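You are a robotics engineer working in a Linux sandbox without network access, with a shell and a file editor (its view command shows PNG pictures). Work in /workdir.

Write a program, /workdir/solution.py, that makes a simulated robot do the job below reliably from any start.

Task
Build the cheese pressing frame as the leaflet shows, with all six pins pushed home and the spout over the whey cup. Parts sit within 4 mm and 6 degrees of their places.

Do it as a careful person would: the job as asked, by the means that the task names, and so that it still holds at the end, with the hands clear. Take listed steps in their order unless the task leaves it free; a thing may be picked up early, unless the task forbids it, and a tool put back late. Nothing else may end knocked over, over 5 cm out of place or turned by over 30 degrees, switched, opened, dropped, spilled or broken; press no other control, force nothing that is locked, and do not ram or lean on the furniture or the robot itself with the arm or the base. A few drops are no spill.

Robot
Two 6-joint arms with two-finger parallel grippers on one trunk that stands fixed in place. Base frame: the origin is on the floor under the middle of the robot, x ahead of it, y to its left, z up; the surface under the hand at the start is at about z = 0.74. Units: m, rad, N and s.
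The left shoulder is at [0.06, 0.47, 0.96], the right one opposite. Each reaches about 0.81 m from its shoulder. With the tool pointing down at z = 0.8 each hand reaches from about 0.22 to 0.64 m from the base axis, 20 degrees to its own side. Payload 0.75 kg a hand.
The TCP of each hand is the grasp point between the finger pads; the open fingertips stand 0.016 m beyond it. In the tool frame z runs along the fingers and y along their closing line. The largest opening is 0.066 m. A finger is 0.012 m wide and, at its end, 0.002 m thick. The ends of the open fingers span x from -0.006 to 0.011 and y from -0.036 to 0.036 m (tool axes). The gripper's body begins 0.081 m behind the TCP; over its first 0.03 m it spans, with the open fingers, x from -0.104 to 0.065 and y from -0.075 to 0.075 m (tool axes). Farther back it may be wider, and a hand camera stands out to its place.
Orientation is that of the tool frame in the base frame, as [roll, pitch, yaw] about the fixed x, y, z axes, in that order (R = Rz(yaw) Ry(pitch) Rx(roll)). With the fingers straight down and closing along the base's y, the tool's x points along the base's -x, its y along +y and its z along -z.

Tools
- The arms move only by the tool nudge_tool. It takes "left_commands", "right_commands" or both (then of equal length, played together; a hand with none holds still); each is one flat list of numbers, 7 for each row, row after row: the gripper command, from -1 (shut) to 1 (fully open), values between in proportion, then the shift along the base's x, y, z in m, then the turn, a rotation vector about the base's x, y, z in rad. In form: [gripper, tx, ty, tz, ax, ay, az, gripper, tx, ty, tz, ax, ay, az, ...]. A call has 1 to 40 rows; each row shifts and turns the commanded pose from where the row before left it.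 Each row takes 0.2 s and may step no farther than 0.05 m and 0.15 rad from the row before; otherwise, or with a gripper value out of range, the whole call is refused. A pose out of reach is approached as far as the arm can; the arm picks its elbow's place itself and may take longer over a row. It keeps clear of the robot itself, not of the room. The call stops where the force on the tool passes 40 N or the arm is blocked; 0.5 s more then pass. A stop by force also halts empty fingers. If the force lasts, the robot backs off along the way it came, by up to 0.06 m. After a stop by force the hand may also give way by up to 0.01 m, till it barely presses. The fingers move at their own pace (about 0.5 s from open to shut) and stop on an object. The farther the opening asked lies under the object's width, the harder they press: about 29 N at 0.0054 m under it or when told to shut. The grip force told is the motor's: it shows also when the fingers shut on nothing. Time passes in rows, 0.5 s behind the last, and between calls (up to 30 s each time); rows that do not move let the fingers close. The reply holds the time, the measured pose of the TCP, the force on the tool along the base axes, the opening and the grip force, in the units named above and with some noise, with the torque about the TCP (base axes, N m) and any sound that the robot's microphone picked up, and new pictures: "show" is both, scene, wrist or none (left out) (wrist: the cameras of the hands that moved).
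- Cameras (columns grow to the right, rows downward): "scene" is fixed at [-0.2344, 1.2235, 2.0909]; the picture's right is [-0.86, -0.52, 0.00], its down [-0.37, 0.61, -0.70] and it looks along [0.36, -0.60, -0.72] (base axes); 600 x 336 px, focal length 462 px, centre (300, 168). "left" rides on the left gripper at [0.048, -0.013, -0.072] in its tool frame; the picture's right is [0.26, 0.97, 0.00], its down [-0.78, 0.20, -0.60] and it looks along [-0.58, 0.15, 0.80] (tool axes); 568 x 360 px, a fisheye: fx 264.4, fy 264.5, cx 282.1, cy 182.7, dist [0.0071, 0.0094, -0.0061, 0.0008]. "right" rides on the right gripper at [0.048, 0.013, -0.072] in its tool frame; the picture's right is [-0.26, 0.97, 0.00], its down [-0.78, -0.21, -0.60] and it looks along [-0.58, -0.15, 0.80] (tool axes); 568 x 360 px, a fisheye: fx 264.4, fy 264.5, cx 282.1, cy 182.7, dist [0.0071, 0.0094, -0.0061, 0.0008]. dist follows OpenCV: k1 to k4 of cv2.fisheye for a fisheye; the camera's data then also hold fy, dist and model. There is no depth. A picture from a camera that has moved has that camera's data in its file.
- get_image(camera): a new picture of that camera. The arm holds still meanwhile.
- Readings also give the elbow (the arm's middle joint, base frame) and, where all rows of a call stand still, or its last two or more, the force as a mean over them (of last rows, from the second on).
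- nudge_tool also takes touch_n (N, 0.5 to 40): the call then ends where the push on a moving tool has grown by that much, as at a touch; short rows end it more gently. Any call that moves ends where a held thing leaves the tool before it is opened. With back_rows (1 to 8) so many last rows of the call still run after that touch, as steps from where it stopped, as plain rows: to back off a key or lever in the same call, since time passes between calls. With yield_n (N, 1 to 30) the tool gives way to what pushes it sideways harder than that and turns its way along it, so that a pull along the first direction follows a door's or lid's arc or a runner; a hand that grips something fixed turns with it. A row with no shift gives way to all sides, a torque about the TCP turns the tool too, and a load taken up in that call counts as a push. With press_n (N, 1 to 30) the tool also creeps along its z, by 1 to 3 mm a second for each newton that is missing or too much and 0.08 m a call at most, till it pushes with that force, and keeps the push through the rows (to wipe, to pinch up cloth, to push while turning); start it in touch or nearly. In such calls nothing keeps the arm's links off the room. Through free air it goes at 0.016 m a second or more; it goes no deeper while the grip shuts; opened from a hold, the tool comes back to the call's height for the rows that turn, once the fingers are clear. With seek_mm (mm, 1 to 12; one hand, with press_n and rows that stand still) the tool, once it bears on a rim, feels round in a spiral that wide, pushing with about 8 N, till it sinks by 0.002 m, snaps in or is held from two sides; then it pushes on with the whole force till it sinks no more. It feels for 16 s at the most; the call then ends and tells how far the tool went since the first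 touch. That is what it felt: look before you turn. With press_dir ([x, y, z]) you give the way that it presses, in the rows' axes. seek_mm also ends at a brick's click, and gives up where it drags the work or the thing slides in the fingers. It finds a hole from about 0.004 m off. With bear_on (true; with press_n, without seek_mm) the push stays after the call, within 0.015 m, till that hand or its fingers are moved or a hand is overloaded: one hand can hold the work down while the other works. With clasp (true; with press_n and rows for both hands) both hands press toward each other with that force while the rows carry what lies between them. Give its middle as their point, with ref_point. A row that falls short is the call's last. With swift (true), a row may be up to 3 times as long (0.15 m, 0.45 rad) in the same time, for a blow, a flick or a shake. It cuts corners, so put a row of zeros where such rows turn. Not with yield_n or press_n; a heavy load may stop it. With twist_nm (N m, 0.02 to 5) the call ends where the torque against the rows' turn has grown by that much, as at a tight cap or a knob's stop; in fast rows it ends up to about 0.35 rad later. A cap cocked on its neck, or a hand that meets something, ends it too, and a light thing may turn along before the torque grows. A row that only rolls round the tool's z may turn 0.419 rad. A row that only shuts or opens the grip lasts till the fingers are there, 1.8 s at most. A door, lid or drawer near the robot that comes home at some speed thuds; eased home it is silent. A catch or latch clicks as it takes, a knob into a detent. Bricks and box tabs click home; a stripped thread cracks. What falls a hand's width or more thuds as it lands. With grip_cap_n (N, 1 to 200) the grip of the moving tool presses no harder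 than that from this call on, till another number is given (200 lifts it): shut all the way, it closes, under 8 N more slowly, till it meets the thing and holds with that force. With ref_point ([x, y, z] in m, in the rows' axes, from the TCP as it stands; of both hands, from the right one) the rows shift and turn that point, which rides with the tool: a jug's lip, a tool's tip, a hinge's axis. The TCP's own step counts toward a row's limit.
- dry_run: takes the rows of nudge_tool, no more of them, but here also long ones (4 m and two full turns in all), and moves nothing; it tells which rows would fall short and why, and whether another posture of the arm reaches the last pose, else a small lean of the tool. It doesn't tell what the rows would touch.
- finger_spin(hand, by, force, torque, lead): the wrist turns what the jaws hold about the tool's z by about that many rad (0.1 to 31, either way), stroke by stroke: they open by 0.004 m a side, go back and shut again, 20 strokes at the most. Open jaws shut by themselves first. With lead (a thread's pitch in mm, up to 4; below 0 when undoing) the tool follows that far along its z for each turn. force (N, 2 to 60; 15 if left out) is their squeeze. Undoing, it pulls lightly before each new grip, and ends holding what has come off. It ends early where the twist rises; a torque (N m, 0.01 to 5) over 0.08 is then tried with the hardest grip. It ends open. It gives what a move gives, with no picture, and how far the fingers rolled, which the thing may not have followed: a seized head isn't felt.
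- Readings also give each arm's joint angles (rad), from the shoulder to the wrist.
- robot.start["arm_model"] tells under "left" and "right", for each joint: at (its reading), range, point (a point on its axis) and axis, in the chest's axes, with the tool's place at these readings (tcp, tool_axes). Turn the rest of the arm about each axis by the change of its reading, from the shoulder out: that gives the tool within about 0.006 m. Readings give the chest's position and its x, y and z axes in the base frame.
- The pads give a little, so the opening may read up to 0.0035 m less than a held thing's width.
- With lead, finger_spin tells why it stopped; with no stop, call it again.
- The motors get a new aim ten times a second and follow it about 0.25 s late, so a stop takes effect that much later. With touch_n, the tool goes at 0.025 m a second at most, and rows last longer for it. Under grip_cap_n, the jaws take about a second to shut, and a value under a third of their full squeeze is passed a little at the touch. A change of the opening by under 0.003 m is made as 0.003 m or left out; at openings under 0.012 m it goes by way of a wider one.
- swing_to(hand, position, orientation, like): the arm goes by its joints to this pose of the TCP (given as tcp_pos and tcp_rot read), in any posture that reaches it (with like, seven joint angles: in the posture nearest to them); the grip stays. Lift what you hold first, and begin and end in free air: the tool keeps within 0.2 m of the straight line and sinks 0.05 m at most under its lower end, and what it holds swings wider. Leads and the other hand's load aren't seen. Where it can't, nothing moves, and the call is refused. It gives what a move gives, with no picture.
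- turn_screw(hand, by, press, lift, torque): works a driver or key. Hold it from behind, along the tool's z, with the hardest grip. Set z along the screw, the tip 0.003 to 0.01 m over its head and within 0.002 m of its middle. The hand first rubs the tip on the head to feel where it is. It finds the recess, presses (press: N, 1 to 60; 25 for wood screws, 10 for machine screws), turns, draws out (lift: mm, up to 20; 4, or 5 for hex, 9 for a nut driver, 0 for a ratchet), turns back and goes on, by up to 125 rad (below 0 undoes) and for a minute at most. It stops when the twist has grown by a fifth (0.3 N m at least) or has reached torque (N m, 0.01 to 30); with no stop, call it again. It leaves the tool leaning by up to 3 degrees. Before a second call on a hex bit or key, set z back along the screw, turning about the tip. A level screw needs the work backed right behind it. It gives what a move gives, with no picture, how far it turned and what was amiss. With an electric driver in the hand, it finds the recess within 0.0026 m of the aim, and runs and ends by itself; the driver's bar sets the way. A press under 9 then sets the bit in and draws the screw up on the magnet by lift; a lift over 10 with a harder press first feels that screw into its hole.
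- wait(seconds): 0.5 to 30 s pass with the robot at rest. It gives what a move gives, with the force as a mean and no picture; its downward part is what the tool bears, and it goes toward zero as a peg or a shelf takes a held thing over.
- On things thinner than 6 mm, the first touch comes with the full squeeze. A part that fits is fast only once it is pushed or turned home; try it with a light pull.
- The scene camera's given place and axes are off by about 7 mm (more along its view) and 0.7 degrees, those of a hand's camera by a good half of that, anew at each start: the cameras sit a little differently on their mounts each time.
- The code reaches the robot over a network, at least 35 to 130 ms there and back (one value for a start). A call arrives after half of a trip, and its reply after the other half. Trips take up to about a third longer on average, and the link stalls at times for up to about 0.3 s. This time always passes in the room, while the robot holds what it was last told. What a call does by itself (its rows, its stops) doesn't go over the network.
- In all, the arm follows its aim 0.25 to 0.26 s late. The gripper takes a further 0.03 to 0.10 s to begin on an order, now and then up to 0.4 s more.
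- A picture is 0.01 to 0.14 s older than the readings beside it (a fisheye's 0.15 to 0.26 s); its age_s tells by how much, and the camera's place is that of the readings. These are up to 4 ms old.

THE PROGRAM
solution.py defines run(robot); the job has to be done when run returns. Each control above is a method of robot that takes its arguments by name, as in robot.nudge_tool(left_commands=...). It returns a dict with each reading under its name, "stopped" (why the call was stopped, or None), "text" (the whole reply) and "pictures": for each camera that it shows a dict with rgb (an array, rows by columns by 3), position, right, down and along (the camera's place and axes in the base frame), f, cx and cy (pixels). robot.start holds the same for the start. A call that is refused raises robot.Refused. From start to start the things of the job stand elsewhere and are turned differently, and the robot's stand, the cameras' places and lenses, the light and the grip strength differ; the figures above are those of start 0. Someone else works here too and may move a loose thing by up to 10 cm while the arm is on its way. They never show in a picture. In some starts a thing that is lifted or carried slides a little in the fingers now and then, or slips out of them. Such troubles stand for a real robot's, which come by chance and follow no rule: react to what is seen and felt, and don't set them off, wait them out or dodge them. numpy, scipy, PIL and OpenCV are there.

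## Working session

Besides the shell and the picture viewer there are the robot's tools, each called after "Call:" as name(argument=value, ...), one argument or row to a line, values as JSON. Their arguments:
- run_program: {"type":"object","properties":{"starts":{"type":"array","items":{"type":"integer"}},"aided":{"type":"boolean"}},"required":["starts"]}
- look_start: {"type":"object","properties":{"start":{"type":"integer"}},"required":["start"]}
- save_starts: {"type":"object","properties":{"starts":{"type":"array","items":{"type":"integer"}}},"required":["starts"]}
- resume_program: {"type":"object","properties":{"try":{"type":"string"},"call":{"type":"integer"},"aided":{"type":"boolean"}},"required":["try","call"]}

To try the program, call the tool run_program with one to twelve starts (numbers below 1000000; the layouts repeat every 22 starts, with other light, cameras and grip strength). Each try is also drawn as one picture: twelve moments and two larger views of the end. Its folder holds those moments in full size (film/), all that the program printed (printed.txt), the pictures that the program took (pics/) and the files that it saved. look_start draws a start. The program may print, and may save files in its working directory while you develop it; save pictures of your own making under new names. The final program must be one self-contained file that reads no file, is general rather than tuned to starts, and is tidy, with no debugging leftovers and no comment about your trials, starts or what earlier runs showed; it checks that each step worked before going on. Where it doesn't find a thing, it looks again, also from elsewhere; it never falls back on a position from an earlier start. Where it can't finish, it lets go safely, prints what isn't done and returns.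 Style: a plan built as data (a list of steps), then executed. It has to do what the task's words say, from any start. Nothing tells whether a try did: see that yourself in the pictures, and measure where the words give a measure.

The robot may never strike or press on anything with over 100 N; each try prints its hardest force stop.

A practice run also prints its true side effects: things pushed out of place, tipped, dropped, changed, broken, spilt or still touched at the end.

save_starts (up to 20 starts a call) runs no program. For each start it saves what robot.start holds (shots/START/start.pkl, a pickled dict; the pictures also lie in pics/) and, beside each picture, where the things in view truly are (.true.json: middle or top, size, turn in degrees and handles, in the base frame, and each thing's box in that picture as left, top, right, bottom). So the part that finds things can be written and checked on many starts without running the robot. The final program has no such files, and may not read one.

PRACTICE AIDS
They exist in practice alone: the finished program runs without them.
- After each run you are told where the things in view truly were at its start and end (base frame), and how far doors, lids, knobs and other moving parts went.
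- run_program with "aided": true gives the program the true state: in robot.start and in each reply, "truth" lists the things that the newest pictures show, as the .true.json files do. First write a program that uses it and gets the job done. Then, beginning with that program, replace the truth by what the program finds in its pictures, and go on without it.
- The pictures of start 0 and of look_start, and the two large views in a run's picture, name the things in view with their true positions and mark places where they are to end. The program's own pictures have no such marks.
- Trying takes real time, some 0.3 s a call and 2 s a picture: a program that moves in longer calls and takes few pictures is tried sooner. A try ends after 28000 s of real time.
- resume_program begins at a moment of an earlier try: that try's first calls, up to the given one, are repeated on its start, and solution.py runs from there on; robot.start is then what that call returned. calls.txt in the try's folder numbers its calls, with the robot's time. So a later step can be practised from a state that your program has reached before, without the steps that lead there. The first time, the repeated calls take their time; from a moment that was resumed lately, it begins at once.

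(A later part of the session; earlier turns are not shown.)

```bash
cd /workdir; cat src/p_workshop.py src/n_lookout.py
```

```text
# ---------------------------------------------------------------- working through the plan

class Workshop(Fitter):
    """Chooses the next move toward the plan's first open step, and sorts out what goes wrong on the way."""

    TRIES = 16

    def open_steps(self):
        return [step for step in PLAN if step.name not in self.parts]

    def loose(self):
        return [thing for thing in self.belief.things if not (thing.lost or thing.kind in FIXED or thing in self.parts.values())]

    def neighbours(self, bodies, within):
        """The loose things near some bodies, the nearest first."""
        gaps = {thing: min(body.shape.distance(carry(inverse(body.pose) @ thing.pose, part_skin(thing.kind))).min() for body in bodies)
                for thing in self.loose() if not thing.holder}
        return sorted((thing for thing in gaps if gaps[thing] < within), key=gaps.get)

    def fittings(self, planner, step):
        """The holds that can fit a step's part. One hand holds the lever and the other pins it, each leaving the other room."""
        fittings = planner.fittings(self.seat(step))
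        if step.until and step.until not in self.parts:
            for side, served in fittings.items():
                for grip, hold in served.items():
                    hold.cost += 0 if leaves_room(side, grip) else RELAY_COST + 2.5
        if any(earlier.until == step.name for earlier in PLAN):
            fittings.pop("right", None)
        return fittings

    def plan(self, step, without=(), ghosts=()):
        """The best move that brings a part nearer to the step's seat."""
        belief, seat = self.belief, self.seat(step)
        things = [thing for thing in self.loose() if thing.kind == step.kind and thing not in without]
        planners = ([Planner(belief, thing, without, ghosts) for thing in things if thing.holder]
                    or [Planner(belief, thing, without, ghosts, replace(seat, pose=thing.pose, depth=0)) for thing in things if self.engaged(thing, step)]
                    or [Planner(belief, thing, without, ghosts) for thing in things])
        if not planners:
            return NO_MOVE
        fittings = self.fittings(planners[0], step)
        move = min((planner.direct(fittings) for planner in planners), key=cost_of)
        if move.cost > RELAY_COST + 0.8 and not planners[0].berth.mates and any(fittings.values()):
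            planner = min(planners, key=Planner.ease)
            move = min(move, planner.relay(fittings), key=cost_of)
            if move.pick is None:
                move = planner.relay(None, lambda places: 3 * np.linalg.norm(places - seat.pose[:3, 3], axis=1))
                move = replace(move, cost=move.cost + 2 * RELAY_COST)
        return move

    def clearing(self, thing, without=(), shunned=()):
        """A move that takes a loose thing away from the frame and from some other bodies."""
        centres = [self.parts["base"].pose[:3, 3]] + [carry(body.pose, body.shape.ball[0]) for body in shunned]

        def dislike(places):
            return sum(4 * np.clip(1 - np.linalg.norm((places - centre)[:, :2], axis=1) / 0.24, 0, 1) for centre in centres)

        planner = Planner(self.belief, thing, without)
        fittings = self.fittings(planner, next(step for step in self.open_steps() if step.kind == thing.kind))
        move = planner.relay(fittings, dislike) if any(fittings.values()) else NO_MOVE
        return move if move.pick else planner.relay(None, dislike)

    def unblocked(self, plan, bodies):
        """The move that a plan gives or, where that is poor, one that clears away a neighbour of these bodies first."""
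        move = plan(())
        if move.cost < POOR or any(thing.holder for thing in self.loose()):
            return move
        near = self.neighbours(bodies, 0.07)[:5]
        for without in [(thing,) for thing in near] + [near] * (len(near) > 1):
            freed = plan(without).cost + len(without) - 1
            for blocker in without:
                if freed + RELAY_COST < move.cost:
                    clearing = self.clearing(blocker, shunned=bodies)
                    move = min(move, replace(clearing, cost=clearing.cost + freed), key=cost_of)
        return move

    def rescue(self, step):
        """A move that saves a loose thing from being shut in by the step's part, if one would be."""
        ghost = Body(SHAPES[step.kind], self.seat(step).pose)
        for thing in self.neighbours([Body(ghost.shape, frame([*ghost.pose[:2, 3], TABLE], ghost.pose[:3, :3]))], 0.13):
            if thing.kind != step.kind:
                later = Planner(self.belief, thing, ghosts=[(side, ghost) for side in SIDES]).ease()
                if later > POOR - RELAY_COST and Planner(self.belief, thing).ease() < later - 1:
                    move = self.clearing(thing)
                    if move.pick:
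                        return move
        return None

    def next_move(self, step):
        """The next move toward a step. Before a part is held in its seat, the next one is laid ready for the other hand."""
        if not any(map(self.belief.held, SIDES)):
            move = self.rescue(step)
            if move:
                return move
            if step.until and step.until not in self.parts:
                ghosts = [("left", Body(SHAPES[name], self.seat(step).pose)) for name in ("steadying hand", step.kind)]
                move = self.move_for(STEPS[step.until], ghosts)
                if move.spot:
                    return move
        return self.move_for(step)

    def move_for(self, step, ghosts=()):
        bodies = [Body(thing.shape, thing.pose) for thing in self.loose() if thing.kind == step.kind and not thing.holder]
        return self.unblocked(lambda without: self.plan(step, without, ghosts), bodies + [Body(SHAPES[step.kind], self.seat(step).pose)])

    def advance(self, step):
        """Makes one move toward a step."""
        belief = self.belief
        carried = next((thing for thing in self.loose() if thing.holder), None)
        if not carried:
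            for kind in sorted({thing.kind for thing in belief.things if thing.lost}):
                self.find(kind, False)
        if not any(map(belief.held, SIDES)) and all(thing.kind != step.kind for thing in self.loose()):
            self.find(step.kind)
        move = self.next_move(step) if not carried or carried.kind == step.kind else NO_MOVE
        if carried and not move.pick:
            move = self.clearing(carried)
        if move.pick:
            if not move.thing.holder:
                self.take(move.thing, move.pick, move.spot is not None or not self.engaged(move.thing, step))
            if move.spot:
                self.put(move.thing, move.spot)
            else:
                self.fit(move.thing, step)
        for earlier in PLAN:
            if earlier.name in self.parts and self.parts[earlier.name].holder and (earlier.until in self.parts or not move.pick):
                self.release(self.parts[earlier.name], earlier)
        if not move.pick:
            raise Setback(f"there is no way to bring the {step.kind}")

    def recover(self):
        """Takes stock of what the hands hold. What has shifted in the fingers will be set down and taken anew."""
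        for side, hand in self.hands.items():
            thing = self.belief.held(side)
            if thing:
                hand.jaws(0.0)
                if hand.limb.gap < 1 * MM:
                    self.belief.detach(thing, spread(0.05, 1.0))
                    thing.lost = True
                    self.parts = {name: part for name, part in self.parts.items() if part is not thing}
                elif not self.holding(thing):
                    thing.grip = replace(thing.grip, width=hand.limb.gap + 1 * MM, makeshift=True)

    def work(self):
        """Carries out the open steps in their order."""
        tries = collections.Counter()
        while self.open_steps():
            step = self.open_steps()[0]
            tries[step.name] += 1
            if tries[step.name] > self.TRIES:
                raise Hopeless(f"the {step.name} could not be fitted")
            try:
                self.advance(step)
            except Setback as setback:
                print(f"{step.name}: {setback}")
                self.recover()

    def prepare(self):
        self.survey()
        self.parts["base"] = self.belief.of_kind("base")[0]

    def withdraw(self):
        """Sets down what the hands still hold, and takes them clear of the work."""
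        for side, hand in self.hands.items():
            with contextlib.suppress(Setback):
                thing = self.belief.held(side)
                if thing:
                    move = Planner(self.belief, thing).relay() if thing not in self.parts.values() else NO_MOVE
                    if move.spot:
                        self.put(thing, move.spot)
                    else:
                        self.let_go(thing, np.zeros((6, 6)))
                hand.park()


def run(robot):
    shop = Workshop(robot)
    try:
        shop.prepare()
        shop.work()
    except Hopeless as trouble:
        print(f"Stopped, since {trouble}. Not done: {', '.join(step.name for step in shop.open_steps())}.")
    shop.withdraw()


# ---------------------------------------------------------------- looking round

class Hopeless(Exception):
    """The job cannot be finished."""


class Lookout:
    """Takes pictures and keeps the belief up with them."""

    BASE_GUESSES = [(0.42, 0.1), (0.42, -0.03), (0.42, 0.22), (0.54, 0.1), (0.33, 0.1), (0.5, -0.15), (0.5, 0.3)]
    SWEEP = {"left": [(0.6, 0.17), (0.64, 0.42), (0.48, 0.56), (0.3, 0.52), (0.4, 0.34), (0.27, 0.17)],
             "right": [(0.58, -0.1), (0.66, -0.33), (0.52, -0.48), (0.3, -0.46), (0.42, -0.27), (0.28, -0.13)]}

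    def __init__(self, robot):
        self.robot, self.belief = robot, Belief(robot.start)
        self.hands = {side: Hand(robot, self.belief, side) for side in SIDES}

    def use(self, side):
        """This hand, with the other one out of its way unless that holds something."""
        if not self.belief.held(other_side(side)):
            self.hands[other_side(side)].park()
        return self.hands[side]

    def look(self, side, lax=False, slacks=None):
        """Takes a picture, and returns for each known thing whether it showed (None if it was out of sight)."""
        belief, limb = self.belief, self.belief.limbs[side]
        shot = Shot(belief, side, self.robot.get_image(camera=side)["pictures"][side])
        if limb.anchors < 3 and limb.gap > 0.9 * MAX_GAP:
            shot.calibrate()
        if limb.anchors < 2:
            bases = belief.of_kind("base")
            shot.discover(["base"], 0.5)
            limb.anchors += bool(shot.track(bases[0]) if bases else belief.of_kind("base"))
            if limb.anchors < 2:
                return {}
        limb.anchors += 1
        seen = shot.track_all(slacks or {})
        for thing, shown in seen.items():
            if shown is False and not (thing.fitted or thing.holder or thing.kind in FIXED) and shot.well_placed(thing.pose, thing.shape):
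                thing.lost = True
        shot.map_table()
        shot.discover(KINDS, *((0.58, 0.7) if lax else ()))
        belief.lay_pins()
        return seen

    def inspect(self, side, target, distance, lowest=60, tried=None, **options):
        """Looks at a point, from a new direction if eyes that were tried are listed. Returns None if it cannot."""
        hand = self.use(side)
        for joints in viewpoints(self.belief, side, target, distance, lowest, tried or ()):
            try:
                hand.travel(joints)
            except Setback:
                continue
            if hand.opening < MAX_GAP and not self.belief.held(side):
                hand.jaws(MAX_GAP)
            if tried is not None:
                tried.append(self.belief.camera(side)[:3, 3])
            return self.look(side, **options)
        return None

    def nearer(self, point):
        """The side whose arm is free and nearer to a point."""
        return min(SIDES, key=lambda side: np.linalg.norm(self.belief.limbs[side].chain.shoulder - point) + bool(self.belief.held(side)))

    def survey(self):
        """Ties each arm to the base plate, and sweeps the table with it."""
        belief = self.belief
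        for side in SIDES:
            tried = []
            for guess in self.BASE_GUESSES:
                bases = belief.of_kind("base")
                self.inspect(side, carry(bases[0].pose, [-0.02, 0, 0.02]) if bases else np.array([*guess, TABLE]), 0.36, 65, tried)
                if belief.limbs[side].anchors >= 2:
                    break
            else:
                raise Hopeless("the base plate is not to be seen")
            for place in self.SWEEP[side]:
                self.inspect(side, np.array([*place, TABLE]), 0.34, 68)
        belief.table.mark_edge()
        self.follow_hints()
        for kind in KINDS:
            self.find(kind)

    def follow_hints(self, lax=False):
        """Looks closer at what earlier pictures seemed to show of the missing things."""
        belief, tried = self.belief, []
        for _ in range(10):
            belief.hints = [hint for hint in belief.hints if belief.missing(hint.kind.name) and not belief.occupied(hint.kind.name, hint.pose)]
            if not belief.hints:
                return
            hint = max(belief.hints, key=lambda hint: hint.merit)
            belief.hints.remove(hint)
            centre, radius = carry(hint.pose, hint.kind.shape.ball[0]), hint.kind.shape.ball[1]
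            self.inspect(self.nearer(centre), centre, 0.2 + radius, 65, tried, lax=lax)

    def find(self, kind, everywhere=True):
        """Searches for the missing things of a kind: round where they were, and then all over the table."""
        belief, tried = self.belief, []
        places = [thing.pose[:2, 3] + shift for shift in ((0, 0), (0.07, 0), (-0.07, 0), (0, 0.08), (0, -0.08))
                  for thing in belief.things if thing.kind == kind and thing.lost]
        if everywhere:
            places += [place + belief.rng.uniform(-0.06, 0.06, 2) for _ in range(2) for side in SIDES for place in self.SWEEP[side]]
        for count, place in enumerate(places):
            if not belief.missing(kind):
                break
            target = np.array([*place, TABLE])
            self.inspect(self.nearer(target), target, 0.3, 68, tried, lax=count > 12)
            self.follow_hints(count > 12)
```

```bash
cd /workdir; cat src/j_scene.py src/l_motion.py
```

```text
# ---------------------------------------------------------------- collisions and routes

def skin(shape, spacing):
    """Points about the spacing apart on the surface of a shape, its corners among them."""
    low, high = shape.skeleton.min(0), shape.skeleton.max(0)
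    points = np.random.default_rng(0).uniform(low - 2 * MM, high + 2 * MM, (20000, 3))
    for _ in range(2):
        depth = shape.distance(points)
        slope = np.column_stack([shape.distance(points + 1e-5 * axis) - depth for axis in np.eye(3)])
        points = points - unit(slope) * depth[:, None]
    points = np.vstack([shape.skeleton, points[np.abs(shape.distance(points)) < 0.3 * MM]])
    chosen, apart = [], np.full(len(points), np.inf)
    while apart.max() > 0.75 * spacing:
        chosen.append(np.argmax(apart))
        apart = np.minimum(apart, np.linalg.norm(points - points[chosen[-1]], axis=1))
    return points[chosen]


@functools.cache
def part_skin(kind):
    return skin(SHAPES[kind], 12 * MM)


@functools.cache
def hand_skin():
    """Points on the hand with its fingers shut, the way each one moves as they open, and the room each one needs."""
    tips = [(x, sign * y, 16) for x in (-1.6, 3.2, 8.1) for y in (0.01, 2.5) for sign in (1, -1)]
    fine, coarse, palm = skin(finger_shape(0.001), 6 * MM), skin(finger_shape(0.001), 13 * MM), skin(PALM, 22 * MM)
    fingers = np.vstack([fine[fine[:, 2] > -0.012], coarse[coarse[:, 2] <= -0.012]])
    fingers[:, 1] -= 0.5 * MM * np.sign(fingers[:, 1])
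    fingers = np.vstack([np.array(tips) * MM, fingers])
    points = np.vstack([fingers, palm])
    opening = np.concatenate([np.sign(fingers[:, 1]) / 2, np.zeros(len(palm))])[:, None] * EY
    return points, opening, np.interp(-points[:, 2], [-0.012, 0.04, 0.08, 0.2], np.array([0.8, 3, 6, 12]) * MM)


def arm_bodies(belief, side):
    """One arm and its hand, as obstacles."""
    limb = belief.limbs[side]
    _, elbow, wrist = limb.chain.links(limb.joints + limb.offsets)
    links = Shape(20)
    links.tube(limb.chain.shoulder / MM, elbow[0] / MM, 60)
    links.tube(elbow[0] / MM, wrist[0] / MM, 48)
    return [Body(links, np.eye(4))] + belief.hand_bodies(side)


class Scene:
    """The obstacles for one arm, as the belief has them now. Alone, it counts on the other arm making way if that can."""

    FAR = 30 * MM

    def __init__(self, belief, side, without=(), alone=False, ghosts=()):
        self.belief, self.side, self.limb = belief, side, belief.limbs[side]
        self.things = {thing: Body(thing.shape, belief.pose(thing)) for thing in belief.things
                       if not thing.lost and thing.holder != side and thing not in without}
        self.fixtures = [*belief.table.fixtures, *belief.table.beyond, *ghosts, Body(SHAPES["robot"], frame(self.limb.chain.shoulder))]
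        self.other = [] if alone and belief.held(other_side(side)) in (None, *without) else arm_bodies(belief, other_side(side))

    def distances(self, points, bodies):
        """For rows of points the distance of each to the nearest body, if that is near."""
        flat = points.reshape(-1, 3)
        best, low, high = np.full(len(flat), 1.0), flat.min(0), flat.max(0)
        for body in bodies:
            centre, radius = carry(body.pose, body.shape.ball[0]), body.shape.ball[1] + 2.5 * self.FAR
            if (centre + radius < low).any() or (centre - radius > high).any():
                continue
            corners = carry(body.pose, body.shape.skeleton)
            start, end = corners.min(0) - 2.5 * self.FAR, corners.max(0) + 2.5 * self.FAR
            near = np.flatnonzero((flat[:, 2] < end[2]) & (flat[:, 1] > start[1]) & (flat[:, 1] < end[1])
                                  & (flat[:, 0] > start[0]) & (flat[:, 0] < end[0]))
            if len(near):
                best[near] = np.minimum(best[near], body.shape.distance(carry(inverse(body.pose), flat[near])))
        return best.reshape(points.shape[:-1])

    def room(self, joints, gap, load=None):
        """The room to spare, up to FAR, at true joint angles: from the table, and from everything else.

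        The load is a kind of part and its pose in the tool's frame.
        """
        tools, elbows, wrists = self.limb.chain.links(joints)
        points, opening, needs = hand_skin()
        hand = points + opening * np.reshape(gap, (-1, 1, 1))
        hand = hand @ tools[:, :3, :3].transpose(0, 2, 1) + tools[:, None, :3, 3]
        fore = wrists[:, None] + np.linspace(0, 1, 8)[:, None] * (elbows - wrists)[:, None]
        bodies = list(self.things.values())
        points, needs = np.concatenate([hand, fore], 1), np.concatenate([needs, np.full(8, 55 * MM)])
        table = (points[..., 2] - TABLE - needs).min(1)
        rest = (self.distances(points, bodies + self.fixtures) - needs).min(1)
        if self.other:
            rest = np.minimum(rest, (self.distances(points[:, ::-2], self.other) - needs[::-2]).min(1) - 15 * MM)
        if load:
            poses = tools @ load[1]
            points = part_skin(load[0]) @ poses[:, :3, :3].transpose(0, 2, 1) + poses[:, None, :3, 3]
            rest = np.minimum(rest, self.distances(points, bodies + self.fixtures + self.other).min(1))
            table = np.minimum(table, points[..., 2].min(1) - TABLE)
        return np.minimum(table, self.FAR), np.minimum(rest, self.FAR)

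    def route(self, goal, gap):
        """Waypoints (true joint angles) of a free way from where the arm is to the goal, or None.

        Edges between drawn nodes are checked as the search comes upon them, and cost the more the tighter they are.
        """
        chain, rng, held = self.limb.chain, self.belief.rng, self.belief.held(self.side)
        load = held and (held.kind, held.pose)
        ends = np.array([self.limb.joints + self.limb.offsets, goal])
        tools = chain.links(ends)[0]
        end_room = np.minimum(*self.room(ends, gap, load))

        def toll(joints):
            poses, room = chain.links(joints)[0], np.minimum(*self.room(joints, gap, load))
            wanted = np.min([np.linalg.norm(poses[:, :3, 3] - tool[:3, 3], axis=1) / 4 + 0.025 * np.abs(joints - end).max(1)
                             + there - 2 * MM for tool, end, there in zip(tools, ends, end_room)], axis=0).clip(max=22 * MM)
            tipped = (poses @ held.pose)[:, 2, 2] < 0.6 if held and held.kind in ("cup", "dish", "mould") else False
            return np.where((room < np.minimum(wanted, 4 * MM)) | tipped, np.inf, 0.003 * (np.maximum(wanted - room, 0) / MM) ** 2)

        def detour(joints, wide):
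            """A node near these joint angles that is clear of everything, if there is one."""
            pose = chain.pose(joints)
            poses = np.repeat(pose[None], 24, 0)
            inward = unit((chain.shoulder - pose[:3, 3]) * (1, 1, 0))
            shifts = rng.uniform(0, wide, (24, 1)) * EZ + rng.uniform(0, wide, (24, 1)) ** 2 / wide * inward + rng.normal(0, wide / 8, (24, 3))
            poses[:, :3, 3] += shifts
            drawn = chain.solve(poses)
            drawn[:, 3:] = np.where(rng.random((24, 1)) < 0.5, joints[3:], drawn[:, 3:])
            costs = np.linalg.norm(shifts, axis=1) + 0.03 * chain.strain(drawn) + toll(drawn) + 10 * (self.FAR - np.minimum(*self.room(drawn, gap, load)))
            return drawn[np.argsort(costs)[:min(np.isfinite(costs).sum(), 1)]]

        raised = chain.solve(np.array([pose for tool in tools for pose in (shifted(tool, 0.05 * EZ), shifted(tool, 0.12 * EZ), backed(tool, 0.06))]))
        nodes, tolls, best = np.vstack([ends, raised[np.isfinite(chain.strain(raised) + toll(raised))]]), {}, None
        for turn_count in range(150):
            lengths = np.linalg.norm((nodes[:, None] - nodes) * (0.5, 0.5, 0.4, 0.15, 0.2, 0.12), axis=2)
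            costs = lengths + 0.03 + 0.02 * turn_count * lengths ** 2
            for (i, j), paid in tolls.items():
                costs[i, j] = costs[j, i] = lengths[i, j] + 0.03 + paid
            previous = dijkstra(costs, indices=1, return_predecessors=True)[1]
            if previous[0] < 0:
                nodes = np.vstack([nodes, detour(nodes[rng.integers(len(nodes), size=2)].mean(0), 0.3)])
                continue
            path = [0]
            while path[-1] != 1:
                path.append(previous[path[-1]])
            edges = [tuple(sorted(edge)) for edge in zip(path, path[1:])]
            unknown = [edge for edge in edges if edge not in tolls]
            if not unknown:
                best = nodes[path]
                if sum(tolls[edge] for edge in edges) < 0.02 + 0.005 * turn_count:
                    break
            i, j = max(unknown, key=lengths.__getitem__) if unknown else max(edges, key=tolls.get)
            line = np.linspace(nodes[i], nodes[j], int(lengths[i, j] / 0.014) + 2)
            paid = toll(line)
            tolls[i, j] = paid.max()
            if paid.max() > 0.02:
                nodes = np.vstack([nodes, detour(line[rng.choice(np.flatnonzero(paid == paid.max()))], 0.12 + 0.002 * turn_count)])
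        return best


# ---------------------------------------------------------------- moving a hand

class Setback(Exception):
    """Something has not gone as planned. The belief tells where things stand, and the step is planned anew."""


class Hand:
    """Moves one arm to true poses. A joint stands still while its aim is within a band round it, which the rows make up for."""

    STIFFNESS = np.array([50, 240, 220, 55, 40, 10])
    PLAY = np.array([2.6, 5.0, 7.8, 2.2, 3.2, 2.3]) * 1e-3
    PLAY_BY_REACH = np.array([0, 21, 3, 0, 0, 0]) * 1e-3
    SAG_BY_REACH = np.array([0, 37, 28, 46, 16, 0]) * 1e-3
    RUN_UP = np.array([5, 14, 12]) * 1e-3

    def __init__(self, robot, belief, side):
        self.robot, self.belief, self.side, self.limb = robot, belief, side, belief.limbs[side]
        self.bias, self.play, self.ways, self.opening, self.parked = np.zeros(6), self.PLAY, np.zeros(6), MAX_GAP, False
        self.aim = self.band(self.limb.joints)[0]

    def band(self, joints):
        """The middle and the half width of the aims at which the joints stay where they are."""
        reach = self.limb.chain.jacobian(joints)[2]
        return joints + self.bias + self.SAG_BY_REACH * reach, self.play + self.PLAY_BY_REACH * np.abs(reach)

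    def call(self, rows, **options):
        """Sends rows of steps, and takes in the readings."""
        order = 2 * self.opening / MAX_GAP - 1
        commands = [float(value) for row in rows for value in (order, *row)]
        reply = self.robot.nudge_tool(**{self.side + "_commands": commands}, **options)
        self.belief.read(reply)
        self.parked = False
        if reply["stopped"]:
            self.aim, self.bias = self.limb.joints.copy(), np.zeros(6)
        return reply

    def drive(self, rows, ways=None):
        """Runs rows to their end. Told which way each joint was driven through free air, it checks where they have got to."""
        rows, start, before = rows + [np.zeros(6)], self.limb.joints, self.ways
        self.ways = np.zeros(6)
        for first in range(0, len(rows), 40):
            stopped = self.call(rows[first:first + 40])["stopped"]
            if stopped:
                raise Setback(f"the {self.side} arm was stopped: {stopped}")
        if ways is not None:
            self.settle(ways, before, self.limb.joints - start)

    def settle(self, ways, before, change):
        """Finds the bands anew. What stays the same from place to place is an error of the aim itself."""
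        middle, play = self.band(self.limb.joints)
        slack, far = self.aim - middle, min(np.abs(change).max() / 0.6, 1)
        error = slack - np.where(ways == 0, np.clip(slack, -play, play), ways * play)
        if np.linalg.norm(self.limb.chain.jacobian(self.limb.joints)[:3] @ error) > (9 + 30 * far) * MM:
            self.relax()
            self.aim = self.band(self.limb.joints)[0]
            raise Setback(f"the {self.side} arm was held up")
        self.ways = np.where(ways * change > 1e-3, ways, 0)
        widening = 0.06 * (self.ways * before < 0) * (far < 0.17) * np.clip(error * ways, -self.PLAY, self.PLAY)
        bias = self.bias + error - widening * ways
        self.bias, self.play = np.clip(bias * (1 - 0.45 * far), -0.035, 0.035), self.play + widening
        self.aim = self.aim + self.bias - bias

    def rows_to(self, aim):
        step = step_to(self.limb.chain.pose(self.aim), self.limb.chain.pose(aim))
        count = int(max(np.linalg.norm(step[:3]) / 0.048, np.linalg.norm(step[3:]) / 0.145)) + 1
        self.aim = aim
        return [step / count] * count

    def follow(self, path):
        """Runs through rows of joint readings."""
        at, rows, ways = self.limb.joints, [], np.zeros(6)
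        for joints in path:
            change = np.where(np.abs(joints - at) > 0.4e-3, joints - at, 0)
            at, ways = at + change, np.where(change == 0, ways, np.sign(change))
            middle, play = self.band(at)
            rows += self.rows_to(middle + ways * play)
        self.drive(rows, ways)

    def relax(self):
        """Stops pushing."""
        self.drive(self.rows_to(self.band(self.limb.joints)[0]))

    def travel(self, goal, exact=False):
        """Goes to true joint angles by a free route. To be exact, it takes stock shortly before the end."""
        limb = self.limb
        corners = Scene(self.belief, self.side).route(goal, limb.gap)
        if corners is None:
            raise Setback(f"the {self.side} arm has no free route")
        path = []
        for start, end in zip(corners, corners[1:]):
            span = np.linalg.norm((end - start) * (0.55, 0.55, 0.45, 0.2, 0.25, 0.2))
            shares = np.linspace(0, 1, int(span / 0.026) + 3)[1:, None]
            shares = 0.5 * shares + 0.25 * (1 - np.cos(np.pi * shares))
            path += [*(start + shares * (end - start)), end]
        path = np.array(path) - limb.offsets
        for leg in np.split(path, [-6] if len(path) > 14 and exact else []):
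            self.follow(leg)

    def travel_to(self, tool):
        self.travel(self.limb.chain.solve(tool)[0], True)

    def glide(self, goal, stride=6 * MM):
        """Goes straight to a true pose."""
        limb, start = self.limb, self.limb.tool()
        step = step_to(start, goal)
        count = int(max(np.linalg.norm(step[:3]), 0.2 * np.linalg.norm(step[3:])) / stride) + 1
        path = limb.chain.solve(np.array([nudged(start, step * share) for share in np.arange(count + 1) / count]))
        path = limb.joints + path[1:] - path[0]
        if not np.isfinite(limb.chain.strain(path, 0.025)).all():
            raise Setback(f"the {self.side} arm cannot reach")
        self.follow([limb.joints + np.clip(path[0] - limb.joints, -0.5e-3, 0.5e-3), *path])

    def run_up(self, goal, natural):
        """A shift much like the natural one, from which each large joint has some way to go to the goal, and one way only."""
        chain = self.limb.chain
        start, end = chain.solve(np.array([shifted(goal, natural), goal]))
        leads = np.array(list(itertools.product(*[[lead] if abs(lead) > least else [least, -least]
                                                  for lead, least in zip(start - end, self.RUN_UP)], [0], [0], [0])))
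        shifts = chain.links(end + leads)[2] - chain.links(end)[2]
        return shifts[np.argmin(np.linalg.norm(shifts - natural, axis=1) - 0.9 * shifts @ unit(natural))]

    def steer(self, goal, point, way):
        """Brings a point of the hand to where it is at a goal pose, finely across the way. A plain shift does this best."""
        limb, tool = self.limb, self.limb.tool()
        tolerance = spread(np.array([0.3, 0.3, 0.9]) * MM, 2 * DEG, np.column_stack([*across(way), way]))
        scale = np.linalg.cholesky(np.linalg.inv(tolerance)).T @ leverage(tool[:3, 3], point)
        miss, effects = scale @ step_to(tool, goal), scale @ limb.chain.jacobian(limb.joints + limb.offsets)
        middle, play = self.band(limb.joints)
        rates, slack = np.linalg.inv(limb.chain.jacobian(self.aim))[:, :3], self.aim - middle
        shift = self.miss(goal, point)
        for wide in np.array([5, 2, 0.7, 0.25]) * MM:
            shifts = np.vstack([shift, self.belief.rng.normal(shift, wide, (400, 3))])
            slacks = slack + shifts @ rates.T
            kept = np.clip(slacks, -play, play)
            doubts = 0.12 * np.abs(kept - np.clip(slack, -play, play)) * np.linalg.norm(effects, axis=0)
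            best = np.argmin(((miss - (slacks - kept) @ effects.T) ** 2 + doubts ** 2).sum(1))
            shift, change = shifts[best], (slacks - kept)[best]
        self.aim = limb.chain.near(shifted(limb.chain.pose(self.aim), shift), self.aim)
        count = int(np.linalg.norm(shift) / (4.5 * MM)) + 1
        self.drive([np.append(shift / count, np.zeros(3))] * count, np.sign(change) * (np.abs(change) > 0.7e-3))

    def miss(self, goal, point):
        """The shift that a point of the hand still has to make."""
        return point - carry(self.limb.tool() @ inverse(goal), point)

    def close_in(self, goal, point, way, shares, tolerance):
        """Steers to a goal pose by shares of what is left, and on until it is met closely enough across the way."""
        for share in shares:
            rest = (share - 1) * self.miss(goal, point)
            self.steer(shifted(goal, rest), point + rest, way)
        for slack in (1, 1.15, 1.4, 1.8):
            miss = self.miss(goal, point)
            if np.linalg.norm(np.cross(miss, way)) < slack * tolerance and abs(miss @ way) < 2.5 * MM:
                return
            self.steer(goal, point, way)

    def push(self, goal, force):
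        """Heads for a true pose in touch with something. Each joint is aimed beyond it by as much as the force will bend it."""
        limb = self.limb
        start, end = limb.chain.solve(np.array([limb.tool(), goal]))
        middle, play = self.band(limb.joints + end - start)
        lean = force @ limb.chain.jacobian(end)[:3] / self.STIFFNESS
        self.drive([row / 2 for row in self.rows_to(middle + np.clip((end - start) / 1e-3, -1, 1) * play + lean) * 2])

    def give(self, way):
        """How far the hand yields along a direction for each newton."""
        return ((way @ self.limb.chain.jacobian(self.limb.joints)[:3]) ** 2 / self.STIFFNESS).sum()

    def seek(self, direction, force):
        """Feels round for an opening, and pushes into it."""
        reply = self.call([np.zeros(6)] * 3, press_n=force, seek_mm=4, press_dir=[float(value) for value in direction])
        if not reply["stopped"]:
            self.aim = self.limb.chain.near(shifted(self.limb.chain.pose(self.band(self.limb.joints)[0]), direction * force * MM), self.aim)

    def jaws(self, opening, **options):
        self.opening = opening
        self.call([np.zeros(6)] * 3, **options)

    def park(self):
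        if not self.parked:
            self.travel(self.limb.chain.solve(frame([0.28, -0.5 * self.limb.chain.sign, 1.02], DOWN))[0])
            self.parked = True
```

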